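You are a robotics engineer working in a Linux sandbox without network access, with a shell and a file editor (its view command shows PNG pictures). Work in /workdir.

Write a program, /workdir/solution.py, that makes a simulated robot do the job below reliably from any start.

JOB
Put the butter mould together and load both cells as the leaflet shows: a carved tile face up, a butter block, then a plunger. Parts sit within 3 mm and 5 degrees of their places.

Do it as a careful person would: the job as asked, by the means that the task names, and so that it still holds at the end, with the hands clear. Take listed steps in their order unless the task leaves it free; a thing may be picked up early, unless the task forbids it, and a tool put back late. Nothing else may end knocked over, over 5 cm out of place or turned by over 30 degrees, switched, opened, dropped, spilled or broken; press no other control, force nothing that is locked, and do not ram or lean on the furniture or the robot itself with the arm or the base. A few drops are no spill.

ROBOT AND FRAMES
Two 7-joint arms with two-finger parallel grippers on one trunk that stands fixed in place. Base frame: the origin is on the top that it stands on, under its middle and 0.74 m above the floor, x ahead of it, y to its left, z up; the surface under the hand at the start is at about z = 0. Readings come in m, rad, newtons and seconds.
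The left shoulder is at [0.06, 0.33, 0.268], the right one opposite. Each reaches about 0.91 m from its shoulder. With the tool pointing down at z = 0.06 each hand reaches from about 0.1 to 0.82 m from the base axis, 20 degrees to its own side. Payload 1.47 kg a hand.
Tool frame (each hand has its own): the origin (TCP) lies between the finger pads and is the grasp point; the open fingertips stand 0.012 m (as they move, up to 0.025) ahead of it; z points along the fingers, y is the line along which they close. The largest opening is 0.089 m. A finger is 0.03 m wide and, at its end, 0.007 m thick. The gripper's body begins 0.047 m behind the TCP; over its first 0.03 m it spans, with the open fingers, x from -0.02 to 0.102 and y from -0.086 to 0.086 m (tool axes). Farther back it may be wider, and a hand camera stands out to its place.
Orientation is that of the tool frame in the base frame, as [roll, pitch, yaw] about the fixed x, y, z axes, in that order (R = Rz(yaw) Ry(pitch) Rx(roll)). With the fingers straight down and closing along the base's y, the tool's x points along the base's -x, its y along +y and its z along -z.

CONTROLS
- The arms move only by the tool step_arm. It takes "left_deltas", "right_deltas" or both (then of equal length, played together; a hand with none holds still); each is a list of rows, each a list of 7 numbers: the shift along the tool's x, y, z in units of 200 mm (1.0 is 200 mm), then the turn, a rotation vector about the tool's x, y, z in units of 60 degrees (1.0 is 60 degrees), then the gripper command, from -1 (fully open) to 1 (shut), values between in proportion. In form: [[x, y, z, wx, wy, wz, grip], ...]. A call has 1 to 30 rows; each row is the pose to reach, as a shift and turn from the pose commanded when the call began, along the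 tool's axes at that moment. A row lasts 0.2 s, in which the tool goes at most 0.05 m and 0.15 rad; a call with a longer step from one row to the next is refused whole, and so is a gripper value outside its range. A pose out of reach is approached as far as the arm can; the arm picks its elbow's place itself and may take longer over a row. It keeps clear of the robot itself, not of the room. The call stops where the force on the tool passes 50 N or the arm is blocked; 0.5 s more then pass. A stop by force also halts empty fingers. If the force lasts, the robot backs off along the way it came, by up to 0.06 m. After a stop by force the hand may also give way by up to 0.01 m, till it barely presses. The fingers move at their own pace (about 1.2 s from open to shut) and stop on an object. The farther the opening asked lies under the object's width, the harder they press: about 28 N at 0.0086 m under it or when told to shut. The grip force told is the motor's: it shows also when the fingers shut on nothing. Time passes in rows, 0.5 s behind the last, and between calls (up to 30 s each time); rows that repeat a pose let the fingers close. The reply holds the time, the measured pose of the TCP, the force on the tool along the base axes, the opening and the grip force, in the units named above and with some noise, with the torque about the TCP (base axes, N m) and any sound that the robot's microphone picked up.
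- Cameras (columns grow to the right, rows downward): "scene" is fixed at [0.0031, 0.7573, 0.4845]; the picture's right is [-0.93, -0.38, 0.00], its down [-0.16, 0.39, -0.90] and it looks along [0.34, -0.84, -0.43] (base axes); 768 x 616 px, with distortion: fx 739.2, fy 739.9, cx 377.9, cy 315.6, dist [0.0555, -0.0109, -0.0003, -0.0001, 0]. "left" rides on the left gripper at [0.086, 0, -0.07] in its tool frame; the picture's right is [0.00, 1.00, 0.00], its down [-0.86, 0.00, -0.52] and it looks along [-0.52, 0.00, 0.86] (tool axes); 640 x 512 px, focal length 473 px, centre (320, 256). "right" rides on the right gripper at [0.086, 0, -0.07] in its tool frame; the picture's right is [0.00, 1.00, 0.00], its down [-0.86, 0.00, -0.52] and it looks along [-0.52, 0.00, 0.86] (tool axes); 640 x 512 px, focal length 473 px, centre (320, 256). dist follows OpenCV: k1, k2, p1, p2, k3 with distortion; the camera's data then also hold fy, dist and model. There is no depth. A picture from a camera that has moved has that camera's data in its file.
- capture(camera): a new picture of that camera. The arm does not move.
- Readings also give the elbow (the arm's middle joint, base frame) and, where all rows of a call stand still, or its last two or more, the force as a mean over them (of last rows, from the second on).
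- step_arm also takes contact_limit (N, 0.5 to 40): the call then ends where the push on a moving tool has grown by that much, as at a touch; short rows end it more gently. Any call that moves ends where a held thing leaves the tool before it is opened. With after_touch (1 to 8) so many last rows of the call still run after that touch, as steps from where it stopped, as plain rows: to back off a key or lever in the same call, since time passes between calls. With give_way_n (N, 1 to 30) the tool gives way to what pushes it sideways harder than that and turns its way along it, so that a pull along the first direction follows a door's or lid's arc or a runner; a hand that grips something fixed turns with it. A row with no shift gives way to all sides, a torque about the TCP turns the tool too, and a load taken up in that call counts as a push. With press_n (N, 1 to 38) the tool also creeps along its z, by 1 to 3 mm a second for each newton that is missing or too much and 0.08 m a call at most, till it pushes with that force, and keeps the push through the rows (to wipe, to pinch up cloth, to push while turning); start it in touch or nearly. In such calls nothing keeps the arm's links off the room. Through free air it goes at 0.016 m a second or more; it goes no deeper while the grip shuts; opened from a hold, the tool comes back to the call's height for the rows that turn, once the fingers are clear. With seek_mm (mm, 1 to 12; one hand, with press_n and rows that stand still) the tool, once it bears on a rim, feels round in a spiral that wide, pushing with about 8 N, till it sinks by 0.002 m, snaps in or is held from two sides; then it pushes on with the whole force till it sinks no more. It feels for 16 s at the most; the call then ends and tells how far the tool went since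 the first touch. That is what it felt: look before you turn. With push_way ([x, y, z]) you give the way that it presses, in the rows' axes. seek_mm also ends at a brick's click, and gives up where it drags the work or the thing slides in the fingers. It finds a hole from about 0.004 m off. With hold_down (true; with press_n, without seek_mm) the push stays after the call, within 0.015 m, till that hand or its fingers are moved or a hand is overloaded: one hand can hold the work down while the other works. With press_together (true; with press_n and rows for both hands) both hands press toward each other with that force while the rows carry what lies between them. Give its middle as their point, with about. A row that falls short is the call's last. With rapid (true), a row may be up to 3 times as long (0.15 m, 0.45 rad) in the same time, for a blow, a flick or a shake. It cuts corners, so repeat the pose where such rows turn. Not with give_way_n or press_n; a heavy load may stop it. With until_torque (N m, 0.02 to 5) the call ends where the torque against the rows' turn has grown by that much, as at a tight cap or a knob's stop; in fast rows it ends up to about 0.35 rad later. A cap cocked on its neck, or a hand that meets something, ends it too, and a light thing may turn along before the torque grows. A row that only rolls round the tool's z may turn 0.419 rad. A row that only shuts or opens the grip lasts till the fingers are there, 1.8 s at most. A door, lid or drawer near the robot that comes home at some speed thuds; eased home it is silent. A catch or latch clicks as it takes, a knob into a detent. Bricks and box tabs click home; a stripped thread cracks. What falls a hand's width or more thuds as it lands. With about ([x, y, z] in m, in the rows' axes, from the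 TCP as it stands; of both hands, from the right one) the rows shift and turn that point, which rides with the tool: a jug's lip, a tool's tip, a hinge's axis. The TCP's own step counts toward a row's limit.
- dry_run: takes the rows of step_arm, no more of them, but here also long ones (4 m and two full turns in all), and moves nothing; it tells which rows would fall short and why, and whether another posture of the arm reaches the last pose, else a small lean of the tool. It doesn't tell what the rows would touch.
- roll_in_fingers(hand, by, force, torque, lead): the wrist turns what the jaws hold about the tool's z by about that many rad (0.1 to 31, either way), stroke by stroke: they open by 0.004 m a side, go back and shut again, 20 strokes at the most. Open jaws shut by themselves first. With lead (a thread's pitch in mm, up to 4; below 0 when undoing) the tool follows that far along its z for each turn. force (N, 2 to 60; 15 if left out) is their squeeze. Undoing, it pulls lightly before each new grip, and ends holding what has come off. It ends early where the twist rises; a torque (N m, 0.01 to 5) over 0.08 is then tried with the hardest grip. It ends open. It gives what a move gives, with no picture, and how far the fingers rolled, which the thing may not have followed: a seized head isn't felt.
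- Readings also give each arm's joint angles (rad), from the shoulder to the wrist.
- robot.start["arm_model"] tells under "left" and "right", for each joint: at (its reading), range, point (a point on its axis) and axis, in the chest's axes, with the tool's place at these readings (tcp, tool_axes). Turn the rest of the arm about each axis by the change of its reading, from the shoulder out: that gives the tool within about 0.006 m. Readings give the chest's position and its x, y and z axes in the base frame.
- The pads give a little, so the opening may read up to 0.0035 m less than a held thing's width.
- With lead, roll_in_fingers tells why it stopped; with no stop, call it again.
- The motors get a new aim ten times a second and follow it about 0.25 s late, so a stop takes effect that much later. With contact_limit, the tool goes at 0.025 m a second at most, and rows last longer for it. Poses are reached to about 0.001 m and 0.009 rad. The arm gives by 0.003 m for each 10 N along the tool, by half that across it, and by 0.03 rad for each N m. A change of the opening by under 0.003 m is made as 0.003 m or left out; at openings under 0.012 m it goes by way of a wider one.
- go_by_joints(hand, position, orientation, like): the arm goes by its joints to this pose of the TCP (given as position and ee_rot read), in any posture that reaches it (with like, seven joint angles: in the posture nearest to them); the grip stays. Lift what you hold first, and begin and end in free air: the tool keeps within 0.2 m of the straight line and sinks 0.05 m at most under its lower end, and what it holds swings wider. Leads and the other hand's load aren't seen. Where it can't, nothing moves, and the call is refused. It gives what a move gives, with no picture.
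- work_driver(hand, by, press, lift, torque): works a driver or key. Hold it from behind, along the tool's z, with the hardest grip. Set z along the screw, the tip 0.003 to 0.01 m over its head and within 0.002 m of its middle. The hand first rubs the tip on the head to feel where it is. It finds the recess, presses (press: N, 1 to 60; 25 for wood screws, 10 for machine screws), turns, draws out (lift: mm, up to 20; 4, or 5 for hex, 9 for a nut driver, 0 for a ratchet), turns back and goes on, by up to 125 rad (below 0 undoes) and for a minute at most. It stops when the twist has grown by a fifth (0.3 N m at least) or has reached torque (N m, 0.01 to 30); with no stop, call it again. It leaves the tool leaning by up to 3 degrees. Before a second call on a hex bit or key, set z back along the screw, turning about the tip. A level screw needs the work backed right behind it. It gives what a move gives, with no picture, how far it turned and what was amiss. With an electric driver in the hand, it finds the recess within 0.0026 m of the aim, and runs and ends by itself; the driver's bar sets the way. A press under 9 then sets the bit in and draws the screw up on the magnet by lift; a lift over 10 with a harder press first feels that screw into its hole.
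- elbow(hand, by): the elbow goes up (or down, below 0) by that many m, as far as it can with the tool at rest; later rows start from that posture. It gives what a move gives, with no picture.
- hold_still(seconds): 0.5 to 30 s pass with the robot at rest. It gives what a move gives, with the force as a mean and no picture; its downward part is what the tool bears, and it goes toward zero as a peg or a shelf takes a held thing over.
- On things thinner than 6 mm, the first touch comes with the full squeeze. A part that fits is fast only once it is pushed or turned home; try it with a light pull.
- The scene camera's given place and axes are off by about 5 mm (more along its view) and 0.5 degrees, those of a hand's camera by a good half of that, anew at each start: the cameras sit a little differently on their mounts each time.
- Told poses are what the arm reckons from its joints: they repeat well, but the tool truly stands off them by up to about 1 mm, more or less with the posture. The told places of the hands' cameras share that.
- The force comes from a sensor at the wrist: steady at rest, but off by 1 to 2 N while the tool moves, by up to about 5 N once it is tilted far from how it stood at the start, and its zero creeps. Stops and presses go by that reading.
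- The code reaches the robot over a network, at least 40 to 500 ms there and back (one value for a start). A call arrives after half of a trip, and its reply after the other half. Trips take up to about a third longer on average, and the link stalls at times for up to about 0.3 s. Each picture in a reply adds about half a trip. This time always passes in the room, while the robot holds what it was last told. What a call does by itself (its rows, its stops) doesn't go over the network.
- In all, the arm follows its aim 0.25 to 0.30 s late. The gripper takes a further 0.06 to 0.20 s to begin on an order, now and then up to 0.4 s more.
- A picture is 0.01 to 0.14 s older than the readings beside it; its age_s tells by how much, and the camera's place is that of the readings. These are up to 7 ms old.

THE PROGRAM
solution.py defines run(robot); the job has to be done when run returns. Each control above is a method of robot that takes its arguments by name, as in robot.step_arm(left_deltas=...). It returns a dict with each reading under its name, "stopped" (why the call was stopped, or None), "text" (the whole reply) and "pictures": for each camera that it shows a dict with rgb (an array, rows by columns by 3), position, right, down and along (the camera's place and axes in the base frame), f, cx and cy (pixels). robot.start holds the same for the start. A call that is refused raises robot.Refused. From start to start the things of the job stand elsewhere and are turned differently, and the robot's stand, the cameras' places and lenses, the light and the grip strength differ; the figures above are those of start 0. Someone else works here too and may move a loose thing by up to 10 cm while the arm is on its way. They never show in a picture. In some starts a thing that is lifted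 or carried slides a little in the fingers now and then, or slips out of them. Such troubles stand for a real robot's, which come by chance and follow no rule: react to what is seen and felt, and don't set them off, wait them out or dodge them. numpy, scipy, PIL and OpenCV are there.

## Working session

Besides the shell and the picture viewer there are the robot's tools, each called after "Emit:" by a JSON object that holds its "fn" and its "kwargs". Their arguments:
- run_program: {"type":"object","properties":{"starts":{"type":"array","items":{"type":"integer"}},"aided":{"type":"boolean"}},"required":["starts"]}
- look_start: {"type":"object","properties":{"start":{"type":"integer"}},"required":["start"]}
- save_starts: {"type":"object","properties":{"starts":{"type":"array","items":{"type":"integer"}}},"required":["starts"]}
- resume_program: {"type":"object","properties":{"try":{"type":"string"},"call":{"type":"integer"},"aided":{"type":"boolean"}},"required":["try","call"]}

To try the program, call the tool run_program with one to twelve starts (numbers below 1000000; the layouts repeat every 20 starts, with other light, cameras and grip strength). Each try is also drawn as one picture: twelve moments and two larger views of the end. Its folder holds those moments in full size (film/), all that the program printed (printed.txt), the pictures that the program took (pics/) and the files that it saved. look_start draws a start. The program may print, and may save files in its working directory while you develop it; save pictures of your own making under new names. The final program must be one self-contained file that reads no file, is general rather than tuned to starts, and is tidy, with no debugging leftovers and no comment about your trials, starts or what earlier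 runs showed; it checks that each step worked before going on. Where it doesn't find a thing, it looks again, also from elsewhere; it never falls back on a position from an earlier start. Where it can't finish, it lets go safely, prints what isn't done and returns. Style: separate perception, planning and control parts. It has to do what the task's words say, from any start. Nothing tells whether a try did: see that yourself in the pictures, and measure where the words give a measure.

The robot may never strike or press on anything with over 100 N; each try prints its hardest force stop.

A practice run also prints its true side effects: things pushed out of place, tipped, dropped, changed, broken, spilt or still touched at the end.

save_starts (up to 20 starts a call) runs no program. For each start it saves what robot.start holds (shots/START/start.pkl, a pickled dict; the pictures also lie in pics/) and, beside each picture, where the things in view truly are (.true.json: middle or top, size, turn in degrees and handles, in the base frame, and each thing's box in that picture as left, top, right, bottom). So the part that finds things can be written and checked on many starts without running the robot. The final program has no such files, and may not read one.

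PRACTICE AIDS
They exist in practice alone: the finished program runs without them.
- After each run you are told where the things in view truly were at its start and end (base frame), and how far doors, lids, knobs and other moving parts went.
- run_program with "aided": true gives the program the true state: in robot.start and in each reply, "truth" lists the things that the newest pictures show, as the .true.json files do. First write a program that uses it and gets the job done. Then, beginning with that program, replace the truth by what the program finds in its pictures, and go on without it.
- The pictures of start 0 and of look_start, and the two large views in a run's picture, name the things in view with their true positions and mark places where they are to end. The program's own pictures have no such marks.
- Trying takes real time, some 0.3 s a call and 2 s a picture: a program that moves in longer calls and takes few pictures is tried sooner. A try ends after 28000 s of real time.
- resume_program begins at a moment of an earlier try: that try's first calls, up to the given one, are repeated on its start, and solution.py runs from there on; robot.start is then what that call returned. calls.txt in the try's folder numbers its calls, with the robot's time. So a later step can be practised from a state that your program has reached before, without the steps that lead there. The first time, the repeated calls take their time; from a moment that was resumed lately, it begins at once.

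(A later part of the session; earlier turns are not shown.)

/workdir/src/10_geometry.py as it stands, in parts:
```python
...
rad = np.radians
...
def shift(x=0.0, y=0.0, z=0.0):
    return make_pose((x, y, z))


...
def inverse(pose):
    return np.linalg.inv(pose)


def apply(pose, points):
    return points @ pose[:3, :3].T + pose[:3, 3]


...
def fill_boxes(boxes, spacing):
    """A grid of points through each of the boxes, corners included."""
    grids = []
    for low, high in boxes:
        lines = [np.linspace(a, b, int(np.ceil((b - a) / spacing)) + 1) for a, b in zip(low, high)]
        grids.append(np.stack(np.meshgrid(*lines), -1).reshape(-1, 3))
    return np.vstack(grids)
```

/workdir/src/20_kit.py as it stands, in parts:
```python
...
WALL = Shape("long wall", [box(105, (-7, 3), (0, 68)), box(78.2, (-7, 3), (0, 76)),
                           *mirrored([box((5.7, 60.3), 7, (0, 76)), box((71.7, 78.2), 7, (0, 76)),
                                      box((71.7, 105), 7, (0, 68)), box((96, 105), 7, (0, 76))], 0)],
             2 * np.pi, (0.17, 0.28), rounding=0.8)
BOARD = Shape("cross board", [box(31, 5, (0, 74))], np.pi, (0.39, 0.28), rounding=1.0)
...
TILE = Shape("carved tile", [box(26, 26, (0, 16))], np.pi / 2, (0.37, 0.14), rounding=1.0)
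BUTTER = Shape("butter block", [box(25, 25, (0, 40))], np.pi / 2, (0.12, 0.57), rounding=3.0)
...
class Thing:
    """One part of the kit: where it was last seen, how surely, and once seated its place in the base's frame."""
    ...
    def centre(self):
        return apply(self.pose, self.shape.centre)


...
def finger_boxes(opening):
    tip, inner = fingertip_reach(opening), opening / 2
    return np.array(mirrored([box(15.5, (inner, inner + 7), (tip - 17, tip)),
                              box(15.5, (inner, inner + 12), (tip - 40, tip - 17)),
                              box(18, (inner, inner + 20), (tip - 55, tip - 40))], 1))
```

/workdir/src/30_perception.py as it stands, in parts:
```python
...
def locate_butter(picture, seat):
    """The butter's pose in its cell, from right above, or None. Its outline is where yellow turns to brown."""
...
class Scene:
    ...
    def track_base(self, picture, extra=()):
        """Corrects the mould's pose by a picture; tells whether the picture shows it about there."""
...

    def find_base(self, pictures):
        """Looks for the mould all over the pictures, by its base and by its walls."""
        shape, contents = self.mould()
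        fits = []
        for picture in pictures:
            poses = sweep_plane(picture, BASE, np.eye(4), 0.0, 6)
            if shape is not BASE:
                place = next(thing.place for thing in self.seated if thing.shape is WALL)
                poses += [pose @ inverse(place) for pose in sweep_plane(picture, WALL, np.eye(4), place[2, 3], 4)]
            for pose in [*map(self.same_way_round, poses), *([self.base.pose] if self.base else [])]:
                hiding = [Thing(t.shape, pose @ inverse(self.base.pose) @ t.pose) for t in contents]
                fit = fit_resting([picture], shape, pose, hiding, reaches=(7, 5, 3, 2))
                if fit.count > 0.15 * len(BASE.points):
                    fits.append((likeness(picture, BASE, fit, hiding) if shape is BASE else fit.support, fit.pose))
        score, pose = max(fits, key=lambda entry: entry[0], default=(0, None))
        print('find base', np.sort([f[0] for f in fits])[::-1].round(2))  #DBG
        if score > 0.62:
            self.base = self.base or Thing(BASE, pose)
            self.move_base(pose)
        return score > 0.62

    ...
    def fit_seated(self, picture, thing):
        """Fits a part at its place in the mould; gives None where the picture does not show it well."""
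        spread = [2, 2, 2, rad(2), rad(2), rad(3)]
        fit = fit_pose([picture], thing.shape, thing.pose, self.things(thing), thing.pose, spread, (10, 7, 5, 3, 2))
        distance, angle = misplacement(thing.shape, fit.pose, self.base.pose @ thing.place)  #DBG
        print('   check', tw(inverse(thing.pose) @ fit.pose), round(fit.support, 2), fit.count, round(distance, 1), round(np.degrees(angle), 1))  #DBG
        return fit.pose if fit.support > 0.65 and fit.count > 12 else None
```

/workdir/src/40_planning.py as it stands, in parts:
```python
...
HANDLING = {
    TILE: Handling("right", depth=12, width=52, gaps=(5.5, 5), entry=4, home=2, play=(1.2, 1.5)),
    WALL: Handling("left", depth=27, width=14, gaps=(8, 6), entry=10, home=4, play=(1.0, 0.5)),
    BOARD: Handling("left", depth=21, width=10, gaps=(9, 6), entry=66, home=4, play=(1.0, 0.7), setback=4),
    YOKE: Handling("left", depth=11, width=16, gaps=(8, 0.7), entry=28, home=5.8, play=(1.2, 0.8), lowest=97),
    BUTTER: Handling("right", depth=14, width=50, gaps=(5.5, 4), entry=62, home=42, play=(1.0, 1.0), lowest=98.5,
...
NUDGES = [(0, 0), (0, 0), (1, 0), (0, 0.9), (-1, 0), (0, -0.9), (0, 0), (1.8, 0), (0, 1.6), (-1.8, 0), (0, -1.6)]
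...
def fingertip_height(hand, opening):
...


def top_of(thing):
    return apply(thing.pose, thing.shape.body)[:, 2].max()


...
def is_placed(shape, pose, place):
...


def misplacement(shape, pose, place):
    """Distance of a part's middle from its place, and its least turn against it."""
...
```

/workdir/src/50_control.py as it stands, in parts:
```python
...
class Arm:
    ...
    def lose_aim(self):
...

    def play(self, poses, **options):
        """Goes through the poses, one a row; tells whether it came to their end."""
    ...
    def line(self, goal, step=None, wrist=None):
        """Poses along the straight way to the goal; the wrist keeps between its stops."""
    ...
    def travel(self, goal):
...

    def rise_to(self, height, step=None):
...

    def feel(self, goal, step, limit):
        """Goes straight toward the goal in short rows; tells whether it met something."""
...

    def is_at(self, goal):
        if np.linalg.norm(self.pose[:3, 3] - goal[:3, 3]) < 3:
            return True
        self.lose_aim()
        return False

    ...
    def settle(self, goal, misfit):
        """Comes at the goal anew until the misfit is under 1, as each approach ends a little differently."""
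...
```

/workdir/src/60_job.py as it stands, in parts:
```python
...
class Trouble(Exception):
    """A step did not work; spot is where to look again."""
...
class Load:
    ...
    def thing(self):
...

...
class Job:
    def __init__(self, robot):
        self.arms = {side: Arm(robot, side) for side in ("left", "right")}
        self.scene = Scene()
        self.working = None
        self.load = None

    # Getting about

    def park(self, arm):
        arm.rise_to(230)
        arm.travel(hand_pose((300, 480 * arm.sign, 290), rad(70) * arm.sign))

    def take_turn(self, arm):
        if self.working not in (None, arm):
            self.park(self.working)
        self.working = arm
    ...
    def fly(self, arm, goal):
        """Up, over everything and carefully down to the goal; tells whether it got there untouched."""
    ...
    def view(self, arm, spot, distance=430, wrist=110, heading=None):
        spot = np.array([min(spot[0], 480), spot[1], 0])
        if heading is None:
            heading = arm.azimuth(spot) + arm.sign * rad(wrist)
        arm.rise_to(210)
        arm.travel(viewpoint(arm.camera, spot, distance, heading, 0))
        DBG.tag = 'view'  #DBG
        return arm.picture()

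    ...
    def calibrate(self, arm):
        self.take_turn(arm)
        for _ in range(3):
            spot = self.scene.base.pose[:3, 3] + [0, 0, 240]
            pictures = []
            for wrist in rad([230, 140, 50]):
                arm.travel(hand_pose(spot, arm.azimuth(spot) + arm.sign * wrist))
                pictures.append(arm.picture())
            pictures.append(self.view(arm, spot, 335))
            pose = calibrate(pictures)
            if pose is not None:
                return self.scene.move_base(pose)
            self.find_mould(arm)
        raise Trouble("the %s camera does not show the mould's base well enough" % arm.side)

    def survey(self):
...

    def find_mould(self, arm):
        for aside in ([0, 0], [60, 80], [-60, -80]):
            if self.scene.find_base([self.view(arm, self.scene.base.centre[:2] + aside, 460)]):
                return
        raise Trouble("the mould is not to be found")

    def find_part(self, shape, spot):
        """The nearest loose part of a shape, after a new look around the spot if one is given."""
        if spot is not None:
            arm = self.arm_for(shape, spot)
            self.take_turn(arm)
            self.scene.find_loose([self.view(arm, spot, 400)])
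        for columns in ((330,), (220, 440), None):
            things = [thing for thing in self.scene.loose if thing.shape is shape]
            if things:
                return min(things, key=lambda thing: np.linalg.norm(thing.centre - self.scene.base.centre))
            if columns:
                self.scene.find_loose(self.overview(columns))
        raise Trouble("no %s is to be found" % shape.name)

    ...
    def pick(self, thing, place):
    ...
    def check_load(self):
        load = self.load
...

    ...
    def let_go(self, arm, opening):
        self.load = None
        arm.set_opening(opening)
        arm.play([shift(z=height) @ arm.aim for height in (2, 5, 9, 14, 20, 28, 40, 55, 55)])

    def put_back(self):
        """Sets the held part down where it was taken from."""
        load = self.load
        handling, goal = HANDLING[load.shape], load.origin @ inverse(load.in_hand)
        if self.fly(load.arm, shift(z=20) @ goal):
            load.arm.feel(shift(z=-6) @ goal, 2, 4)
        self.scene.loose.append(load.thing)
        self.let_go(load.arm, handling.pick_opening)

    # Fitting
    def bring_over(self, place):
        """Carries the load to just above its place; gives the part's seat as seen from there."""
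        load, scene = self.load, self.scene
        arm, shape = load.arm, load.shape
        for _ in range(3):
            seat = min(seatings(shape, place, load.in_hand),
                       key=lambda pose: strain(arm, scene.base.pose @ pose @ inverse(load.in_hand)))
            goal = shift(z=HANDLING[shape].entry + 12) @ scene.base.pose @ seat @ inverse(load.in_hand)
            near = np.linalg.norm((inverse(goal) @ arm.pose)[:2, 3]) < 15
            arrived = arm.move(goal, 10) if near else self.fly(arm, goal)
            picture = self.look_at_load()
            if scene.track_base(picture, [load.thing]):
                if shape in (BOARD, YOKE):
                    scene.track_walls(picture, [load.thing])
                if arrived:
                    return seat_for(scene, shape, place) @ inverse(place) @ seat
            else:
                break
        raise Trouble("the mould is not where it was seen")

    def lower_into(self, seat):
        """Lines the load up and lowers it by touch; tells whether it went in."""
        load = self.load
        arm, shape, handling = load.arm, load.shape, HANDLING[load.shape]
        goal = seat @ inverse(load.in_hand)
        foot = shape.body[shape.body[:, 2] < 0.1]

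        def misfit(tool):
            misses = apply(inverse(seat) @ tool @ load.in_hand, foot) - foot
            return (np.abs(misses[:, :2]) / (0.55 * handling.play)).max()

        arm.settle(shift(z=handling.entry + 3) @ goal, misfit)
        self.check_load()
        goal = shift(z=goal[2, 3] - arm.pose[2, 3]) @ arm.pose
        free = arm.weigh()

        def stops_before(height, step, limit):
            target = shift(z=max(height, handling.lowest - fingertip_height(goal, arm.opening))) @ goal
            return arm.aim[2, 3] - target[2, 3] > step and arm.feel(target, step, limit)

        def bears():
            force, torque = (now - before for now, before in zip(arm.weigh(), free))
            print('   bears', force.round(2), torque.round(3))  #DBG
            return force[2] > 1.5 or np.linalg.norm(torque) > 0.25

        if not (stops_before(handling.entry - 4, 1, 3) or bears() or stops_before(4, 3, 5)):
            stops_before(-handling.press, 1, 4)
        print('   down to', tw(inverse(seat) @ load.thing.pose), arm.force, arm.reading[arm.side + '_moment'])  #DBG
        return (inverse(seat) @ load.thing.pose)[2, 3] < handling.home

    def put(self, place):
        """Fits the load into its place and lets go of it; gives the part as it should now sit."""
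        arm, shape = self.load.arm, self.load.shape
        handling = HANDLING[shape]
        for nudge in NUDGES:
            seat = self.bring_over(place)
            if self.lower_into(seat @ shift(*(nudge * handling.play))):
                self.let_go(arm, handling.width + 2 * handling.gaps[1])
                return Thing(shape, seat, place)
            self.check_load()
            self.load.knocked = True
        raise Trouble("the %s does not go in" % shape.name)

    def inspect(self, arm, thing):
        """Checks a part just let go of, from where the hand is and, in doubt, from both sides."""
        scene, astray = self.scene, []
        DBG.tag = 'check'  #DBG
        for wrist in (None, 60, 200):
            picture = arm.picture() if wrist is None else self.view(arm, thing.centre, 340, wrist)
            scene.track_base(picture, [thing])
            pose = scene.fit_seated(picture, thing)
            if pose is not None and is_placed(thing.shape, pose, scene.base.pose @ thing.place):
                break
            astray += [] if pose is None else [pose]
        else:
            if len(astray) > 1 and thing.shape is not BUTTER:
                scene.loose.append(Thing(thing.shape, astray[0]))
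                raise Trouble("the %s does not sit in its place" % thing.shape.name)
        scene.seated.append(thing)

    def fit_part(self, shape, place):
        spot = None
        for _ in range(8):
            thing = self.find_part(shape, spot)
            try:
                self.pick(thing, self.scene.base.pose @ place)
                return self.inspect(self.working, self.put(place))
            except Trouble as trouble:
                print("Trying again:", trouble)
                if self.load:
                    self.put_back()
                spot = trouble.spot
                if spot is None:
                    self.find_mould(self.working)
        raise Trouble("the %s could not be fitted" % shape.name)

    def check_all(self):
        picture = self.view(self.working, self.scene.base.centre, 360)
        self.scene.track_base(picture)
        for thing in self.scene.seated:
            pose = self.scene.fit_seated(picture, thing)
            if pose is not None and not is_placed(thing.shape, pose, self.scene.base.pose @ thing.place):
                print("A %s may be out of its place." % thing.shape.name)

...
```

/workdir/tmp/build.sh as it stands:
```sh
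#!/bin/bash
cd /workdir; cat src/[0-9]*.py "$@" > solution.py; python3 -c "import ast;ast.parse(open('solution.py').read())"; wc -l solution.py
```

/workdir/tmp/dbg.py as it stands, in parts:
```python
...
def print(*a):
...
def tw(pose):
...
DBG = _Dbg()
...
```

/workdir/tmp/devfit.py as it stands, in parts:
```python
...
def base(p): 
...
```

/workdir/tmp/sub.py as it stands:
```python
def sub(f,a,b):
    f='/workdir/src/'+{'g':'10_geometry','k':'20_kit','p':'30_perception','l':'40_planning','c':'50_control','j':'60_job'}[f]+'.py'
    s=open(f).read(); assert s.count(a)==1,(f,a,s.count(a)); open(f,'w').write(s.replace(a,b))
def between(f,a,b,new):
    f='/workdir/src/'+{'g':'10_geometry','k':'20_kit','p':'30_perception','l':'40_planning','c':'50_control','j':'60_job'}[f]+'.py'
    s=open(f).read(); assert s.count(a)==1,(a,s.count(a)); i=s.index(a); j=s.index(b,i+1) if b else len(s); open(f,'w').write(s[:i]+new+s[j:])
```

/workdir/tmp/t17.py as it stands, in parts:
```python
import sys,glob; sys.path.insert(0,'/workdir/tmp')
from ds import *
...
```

```bash
cd /workdir && cat > tmp/e1.py <<'E'
import sys; sys.path.insert(0,'/workdir/tmp')
from sub import *
# mould search with a load in the hand
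sub('p','def find_base(self, pictures):','def find_base(self, pictures, extra=()):')
sub('p','''t.pose) for t in contents]
''','''t.pose) for t in contents] + list(extra)
''')
between('j','    def find_mould(self, arm):','    def find_part(','''    def find_mould(self, arm):
        for aside in ([0, 0], [60, 80], [-60, -80], [-60, 80], [60, -80]):
            picture = self.view(arm, self.scene.base.centre[:2] + aside, 460)
            if self.scene.find_base([picture], self.carried()):
                return
        raise Trouble("the mould is not to be found")

    def view_mould(self, arm, place, distance, wrist=110):
        """A picture from right above a place in the mould, which is looked for if it has been moved."""
        for _ in range(2):
            picture = self.view(arm, (self.scene.base.pose @ place)[:3, 3], distance, wrist)
            if self.scene.track_base(picture):
                break
            self.find_mould(arm)
        return picture

''')
sub('j','''    # Getting about
''','''    def carried(self):
        return [self.load.thing] if self.load else []

    # Getting about
''')
sub('j','''        arm.rise_to(210)
        arm.travel(viewpoint''','''        arm.rise_to(210, 20)
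        arm.travel(viewpoint''')
sub('j','''        for _ in range(3):
            seat = min(''','''        for _ in range(5):
            seat = min(''')
sub('j','''            else:
                break
        raise Trouble("the mould is not where it was seen")''','''            else:
                self.find_mould(arm)
        raise Trouble("the hand does not get over the mould")''')
# seek
sub('c','''    def is_at(self, goal):''','''    def seek(self, force):
        """Bears down on a rim and feels round for the slot beside it."""
        down = (-self.aim[2, :3]).tolist()
        self.play([self.aim] * 3, press_n=force, seek_mm=2.5, push_way=down)
        self.lose_aim()

    def wipe(self, change, force):
        """Presses down lightly and keeps that push while the hand's pose undergoes a change."""
        down = (-self.aim[2, :3]).tolist()
        self.play([self.aim] * 6, press_n=force, push_way=down)
        self.lose_aim()
        goal = change @ self.aim
        self.play(self.line(goal, 0.6) + [goal] * 2, press_n=force, push_way=down)
        self.lose_aim()

    def lift_off(self):
        self.play([shift(z=height) @ self.aim for height in (2, 5, 9, 14, 20, 28, 40, 55, 55)])

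    def is_at(self, goal):''')
sub('j','''        arm.play([shift(z=height) @ arm.aim for height in (2, 5, 9, 14, 20, 28, 40, 55, 55)])
''','''        arm.lift_off()
''')
sub('j','''            load.arm.feel(shift(z=-6) @ goal, 2, 4)
''','''            load.arm.feel(shift(z=-6) @ goal, 2, 4)
            if load.arm.pose[2, 3] - goal[2, 3] > 3 and load.shape in (WALL, BOARD):
                load.arm.seek(5)
''')
between('j','    def lower_into(self, seat):','    def put(self, place):','''    def lower_into(self, seat, search):
        """Lines the load up and lowers it by touch, feeling round for the slot if told to; tells whether it went in."""
        load = self.load
        arm, shape, handling = load.arm, load.shape, HANDLING[load.shape]
        goal = seat @ inverse(load.in_hand)
        foot = shape.body[shape.body[:, 2] < 0.1]

        def misfit(tool):
            misses = apply(inverse(seat) @ tool @ load.in_hand, foot) - foot
            return (np.abs(misses[:, :2]) / (0.55 * handling.play)).max()

        def height():
            return (inverse(seat) @ load.thing.pose)[2, 3]

        def stops_before(level, step, limit):
            target = shift(z=max(level, handling.lowest - fingertip_height(goal, arm.opening))) @ goal
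            return arm.aim[2, 3] - target[2, 3] > step and arm.feel(target, step, limit)

        arm.settle(shift(z=handling.entry + 3) @ goal, misfit)
        self.check_load()
        goal = shift(z=goal[2, 3] - arm.pose[2, 3]) @ arm.pose
        if not (stops_before(handling.entry - 4, 1, 3) or stops_before(4, 3, 5)):
            stops_before(-handling.press, 1, 4)
        print('   down to', tw(inverse(seat) @ load.thing.pose), arm.force, arm.reading[arm.side + '_moment'])  #DBG
        if search and handling.home < height() < handling.entry + 2.5:
            arm.seek(5)
            print('   sought to', tw(inverse(seat) @ load.thing.pose), arm.force)  #DBG
        self.check_load()
        return height() < handling.home

''')
between('j','    def put(self, place):','    def inspect(','''    def put(self, place):
        """Fits the load into its place and lets go of it; gives the part as it should now sit."""
        load = self.load
        handling = HANDLING[load.shape]
        for attempt, nudge in enumerate(NUDGES):
            seat = self.bring_over(place)
            search = attempt > 1 and load.shape in (TILE, WALL, BOARD)
            if self.lower_into(seat @ shift(*(nudge * handling.play)), search):
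                self.let_go(load.arm, handling.width + 2 * handling.gaps[1])
                return Thing(load.shape, seat, place)
            load.knocked = True
        raise Trouble("the %s does not go in" % load.shape.name)

    def centre_butter(self, arm, thing):
        """The fingers cannot follow butter down its cell, so it lands askew; a light touch slides it to the middle."""
        attitude = inverse(self.scene.base.pose) @ arm.aim
        for wrist in (110, 110, 150, 70, 110, 150):
            arm.opening_asked = 60
            picture = self.view_mould(arm, thing.place, 320, wrist)
            seat = self.scene.base.pose @ thing.place
            pose = locate_butter(picture, seat)
            if pose is None:
                continue
            distance, angle = misplacement(BUTTER, pose, seat)
            if distance < 1.3 and angle < rad(3):
                return
            hand = fingertips_on(apply(pose, np.array([0, 0, BUTTER.high[2]])), self.scene.base.pose @ attitude, 16)
            arm.opening_asked = 16
            if self.fly(arm, shift(z=5) @ hand) and arm.feel(shift(z=-4) @ hand, 0.5, 1.5):
                arm.wipe(seat @ inverse(pose), 3)
            arm.lift_off()
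        print("A butter block may lie off the middle of its cell.")

''')
sub('j','''            if len(astray) > 1 and thing.shape is not BUTTER:''','''            if len(astray) > 1:''')
sub('j','''        scene.seated.append(thing)

    def fit_part''','''
    def fit_part''')
sub('j','''                return self.inspect(self.working, self.put(place))
''','''                thing = self.put(place)
                check = self.centre_butter if shape is BUTTER else self.inspect
                check(self.working, thing)
                return self.scene.seated.append(Thing(shape, self.scene.base.pose @ place, place))
''')
sub('l','def top_of(thing):','''def fingertips_on(point, attitude, opening):
    """The hand's pose, turned like the attitude, whose lowest fingertip points lie about the point."""
    tips = apply(attitude, fill_boxes(finger_boxes(opening), 40.0))
    lowest = tips[tips[:, 2] < tips[:, 2].min() + 1]
    return shift(*(point - lowest.mean(0))) @ attitude


def top_of(thing):''')
sub('j','''        picture = self.view(self.working, self.scene.base.centre, 360)
        self.scene.track_base(picture)
''','''        picture = self.view_mould(self.working, np.eye(4), 360)
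''')
E
python3 tmp/e1.py; grep -n "def inspect" -A32 src/60_job.py
```

```text
316:    def inspect(self, arm, thing):
317-        """Checks a part just let go of, from where the hand is and, in doubt, from both sides."""
318-        scene, astray = self.scene, []
319-        DBG.tag = 'check'  #DBG
320-        for wrist in (None, 60, 200):
321-            picture = arm.picture() if wrist is None else self.view(arm, thing.centre, 340, wrist)
322-            scene.track_base(picture, [thing])
323-            pose = scene.fit_seated(picture, thing)
324-            if pose is not None and is_placed(thing.shape, pose, scene.base.pose @ thing.place):
325-                break
326-            astray += [] if pose is None else [pose]
327-        else:
328-            if len(astray) > 1:
329-                scene.loose.append(Thing(thing.shape, astray[0]))
330-                raise Trouble("the %s does not sit in its place" % thing.shape.name)
331-
332-    def fit_part(self, shape, place):
333-        spot = None
334-        for _ in range(8):
335-            thing = self.find_part(shape, spot)
336-            try:
337-                self.pick(thing, self.scene.base.pose @ place)
338-                thing = self.put(place)
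339-                check = self.centre_butter if shape is BUTTER else self.inspect
340-                check(self.working, thing)
341-                return self.scene.seated.append(Thing(shape, self.scene.base.pose @ place, place))
342-            except Trouble as trouble:
343-                print("Trying again:", trouble)
344-                if self.load:
345-                    self.put_back()
346-                spot = trouble.spot
347-                if spot is None:
348-                    self.find_mould(self.working)
```

```bash
cd /workdir && cat > tmp/e1.py <<'E'
import sys; sys.path.insert(0,'/workdir/tmp')
from sub import *
between('j','    def inspect(','    def check_all','''    def inspect(self, arm, thing):
        """Checks a part just let go of, from where the hand is and, in doubt, from both sides."""
        scene, astray = self.scene, []
        DBG.tag = 'check'  #DBG
        for wrist in (None, 60, 200):
            picture = arm.picture() if wrist is None else self.view_mould(arm, thing.place, 340, wrist)
            scene.track_base(picture)
            pose = scene.fit_seated(picture, thing)
            if pose is not None and is_placed(thing.shape, pose, scene.base.pose @ thing.place):
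                return
            astray += [] if pose is None else [pose]
        if len(astray) > 1:
            scene.seated.remove(thing)
            scene.loose.append(Thing(thing.shape, astray[0]))
            raise Trouble("the %s does not sit in its place" % thing.shape.name)

    def fit_part(self, shape, place):
        spot = None
        for _ in range(8):
            thing = self.find_part(shape, spot)
            try:
                self.pick(thing, self.scene.base.pose @ place)
                thing = self.put(place)
                if shape is BUTTER:
                    break
                return self.inspect(self.working, thing)
            except Trouble as trouble:
                print("Trying again:", trouble)
                if self.load:
                    self.put_back()
                spot = trouble.spot
                if spot is None:
                    self.find_mould(self.working)
        else:
            raise Trouble("the %s could not be fitted" % shape.name)
        self.centre_butter(self.working, thing)

''')
sub('j','''                return Thing(load.shape, seat, place)
''','''                self.scene.seated.append(Thing(load.shape, seat, place))
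                return self.scene.seated[-1]
''')
E
python3 tmp/e1.py; tmp/build.sh tmp/dbg.py
```

```text
1419 solution.py
```

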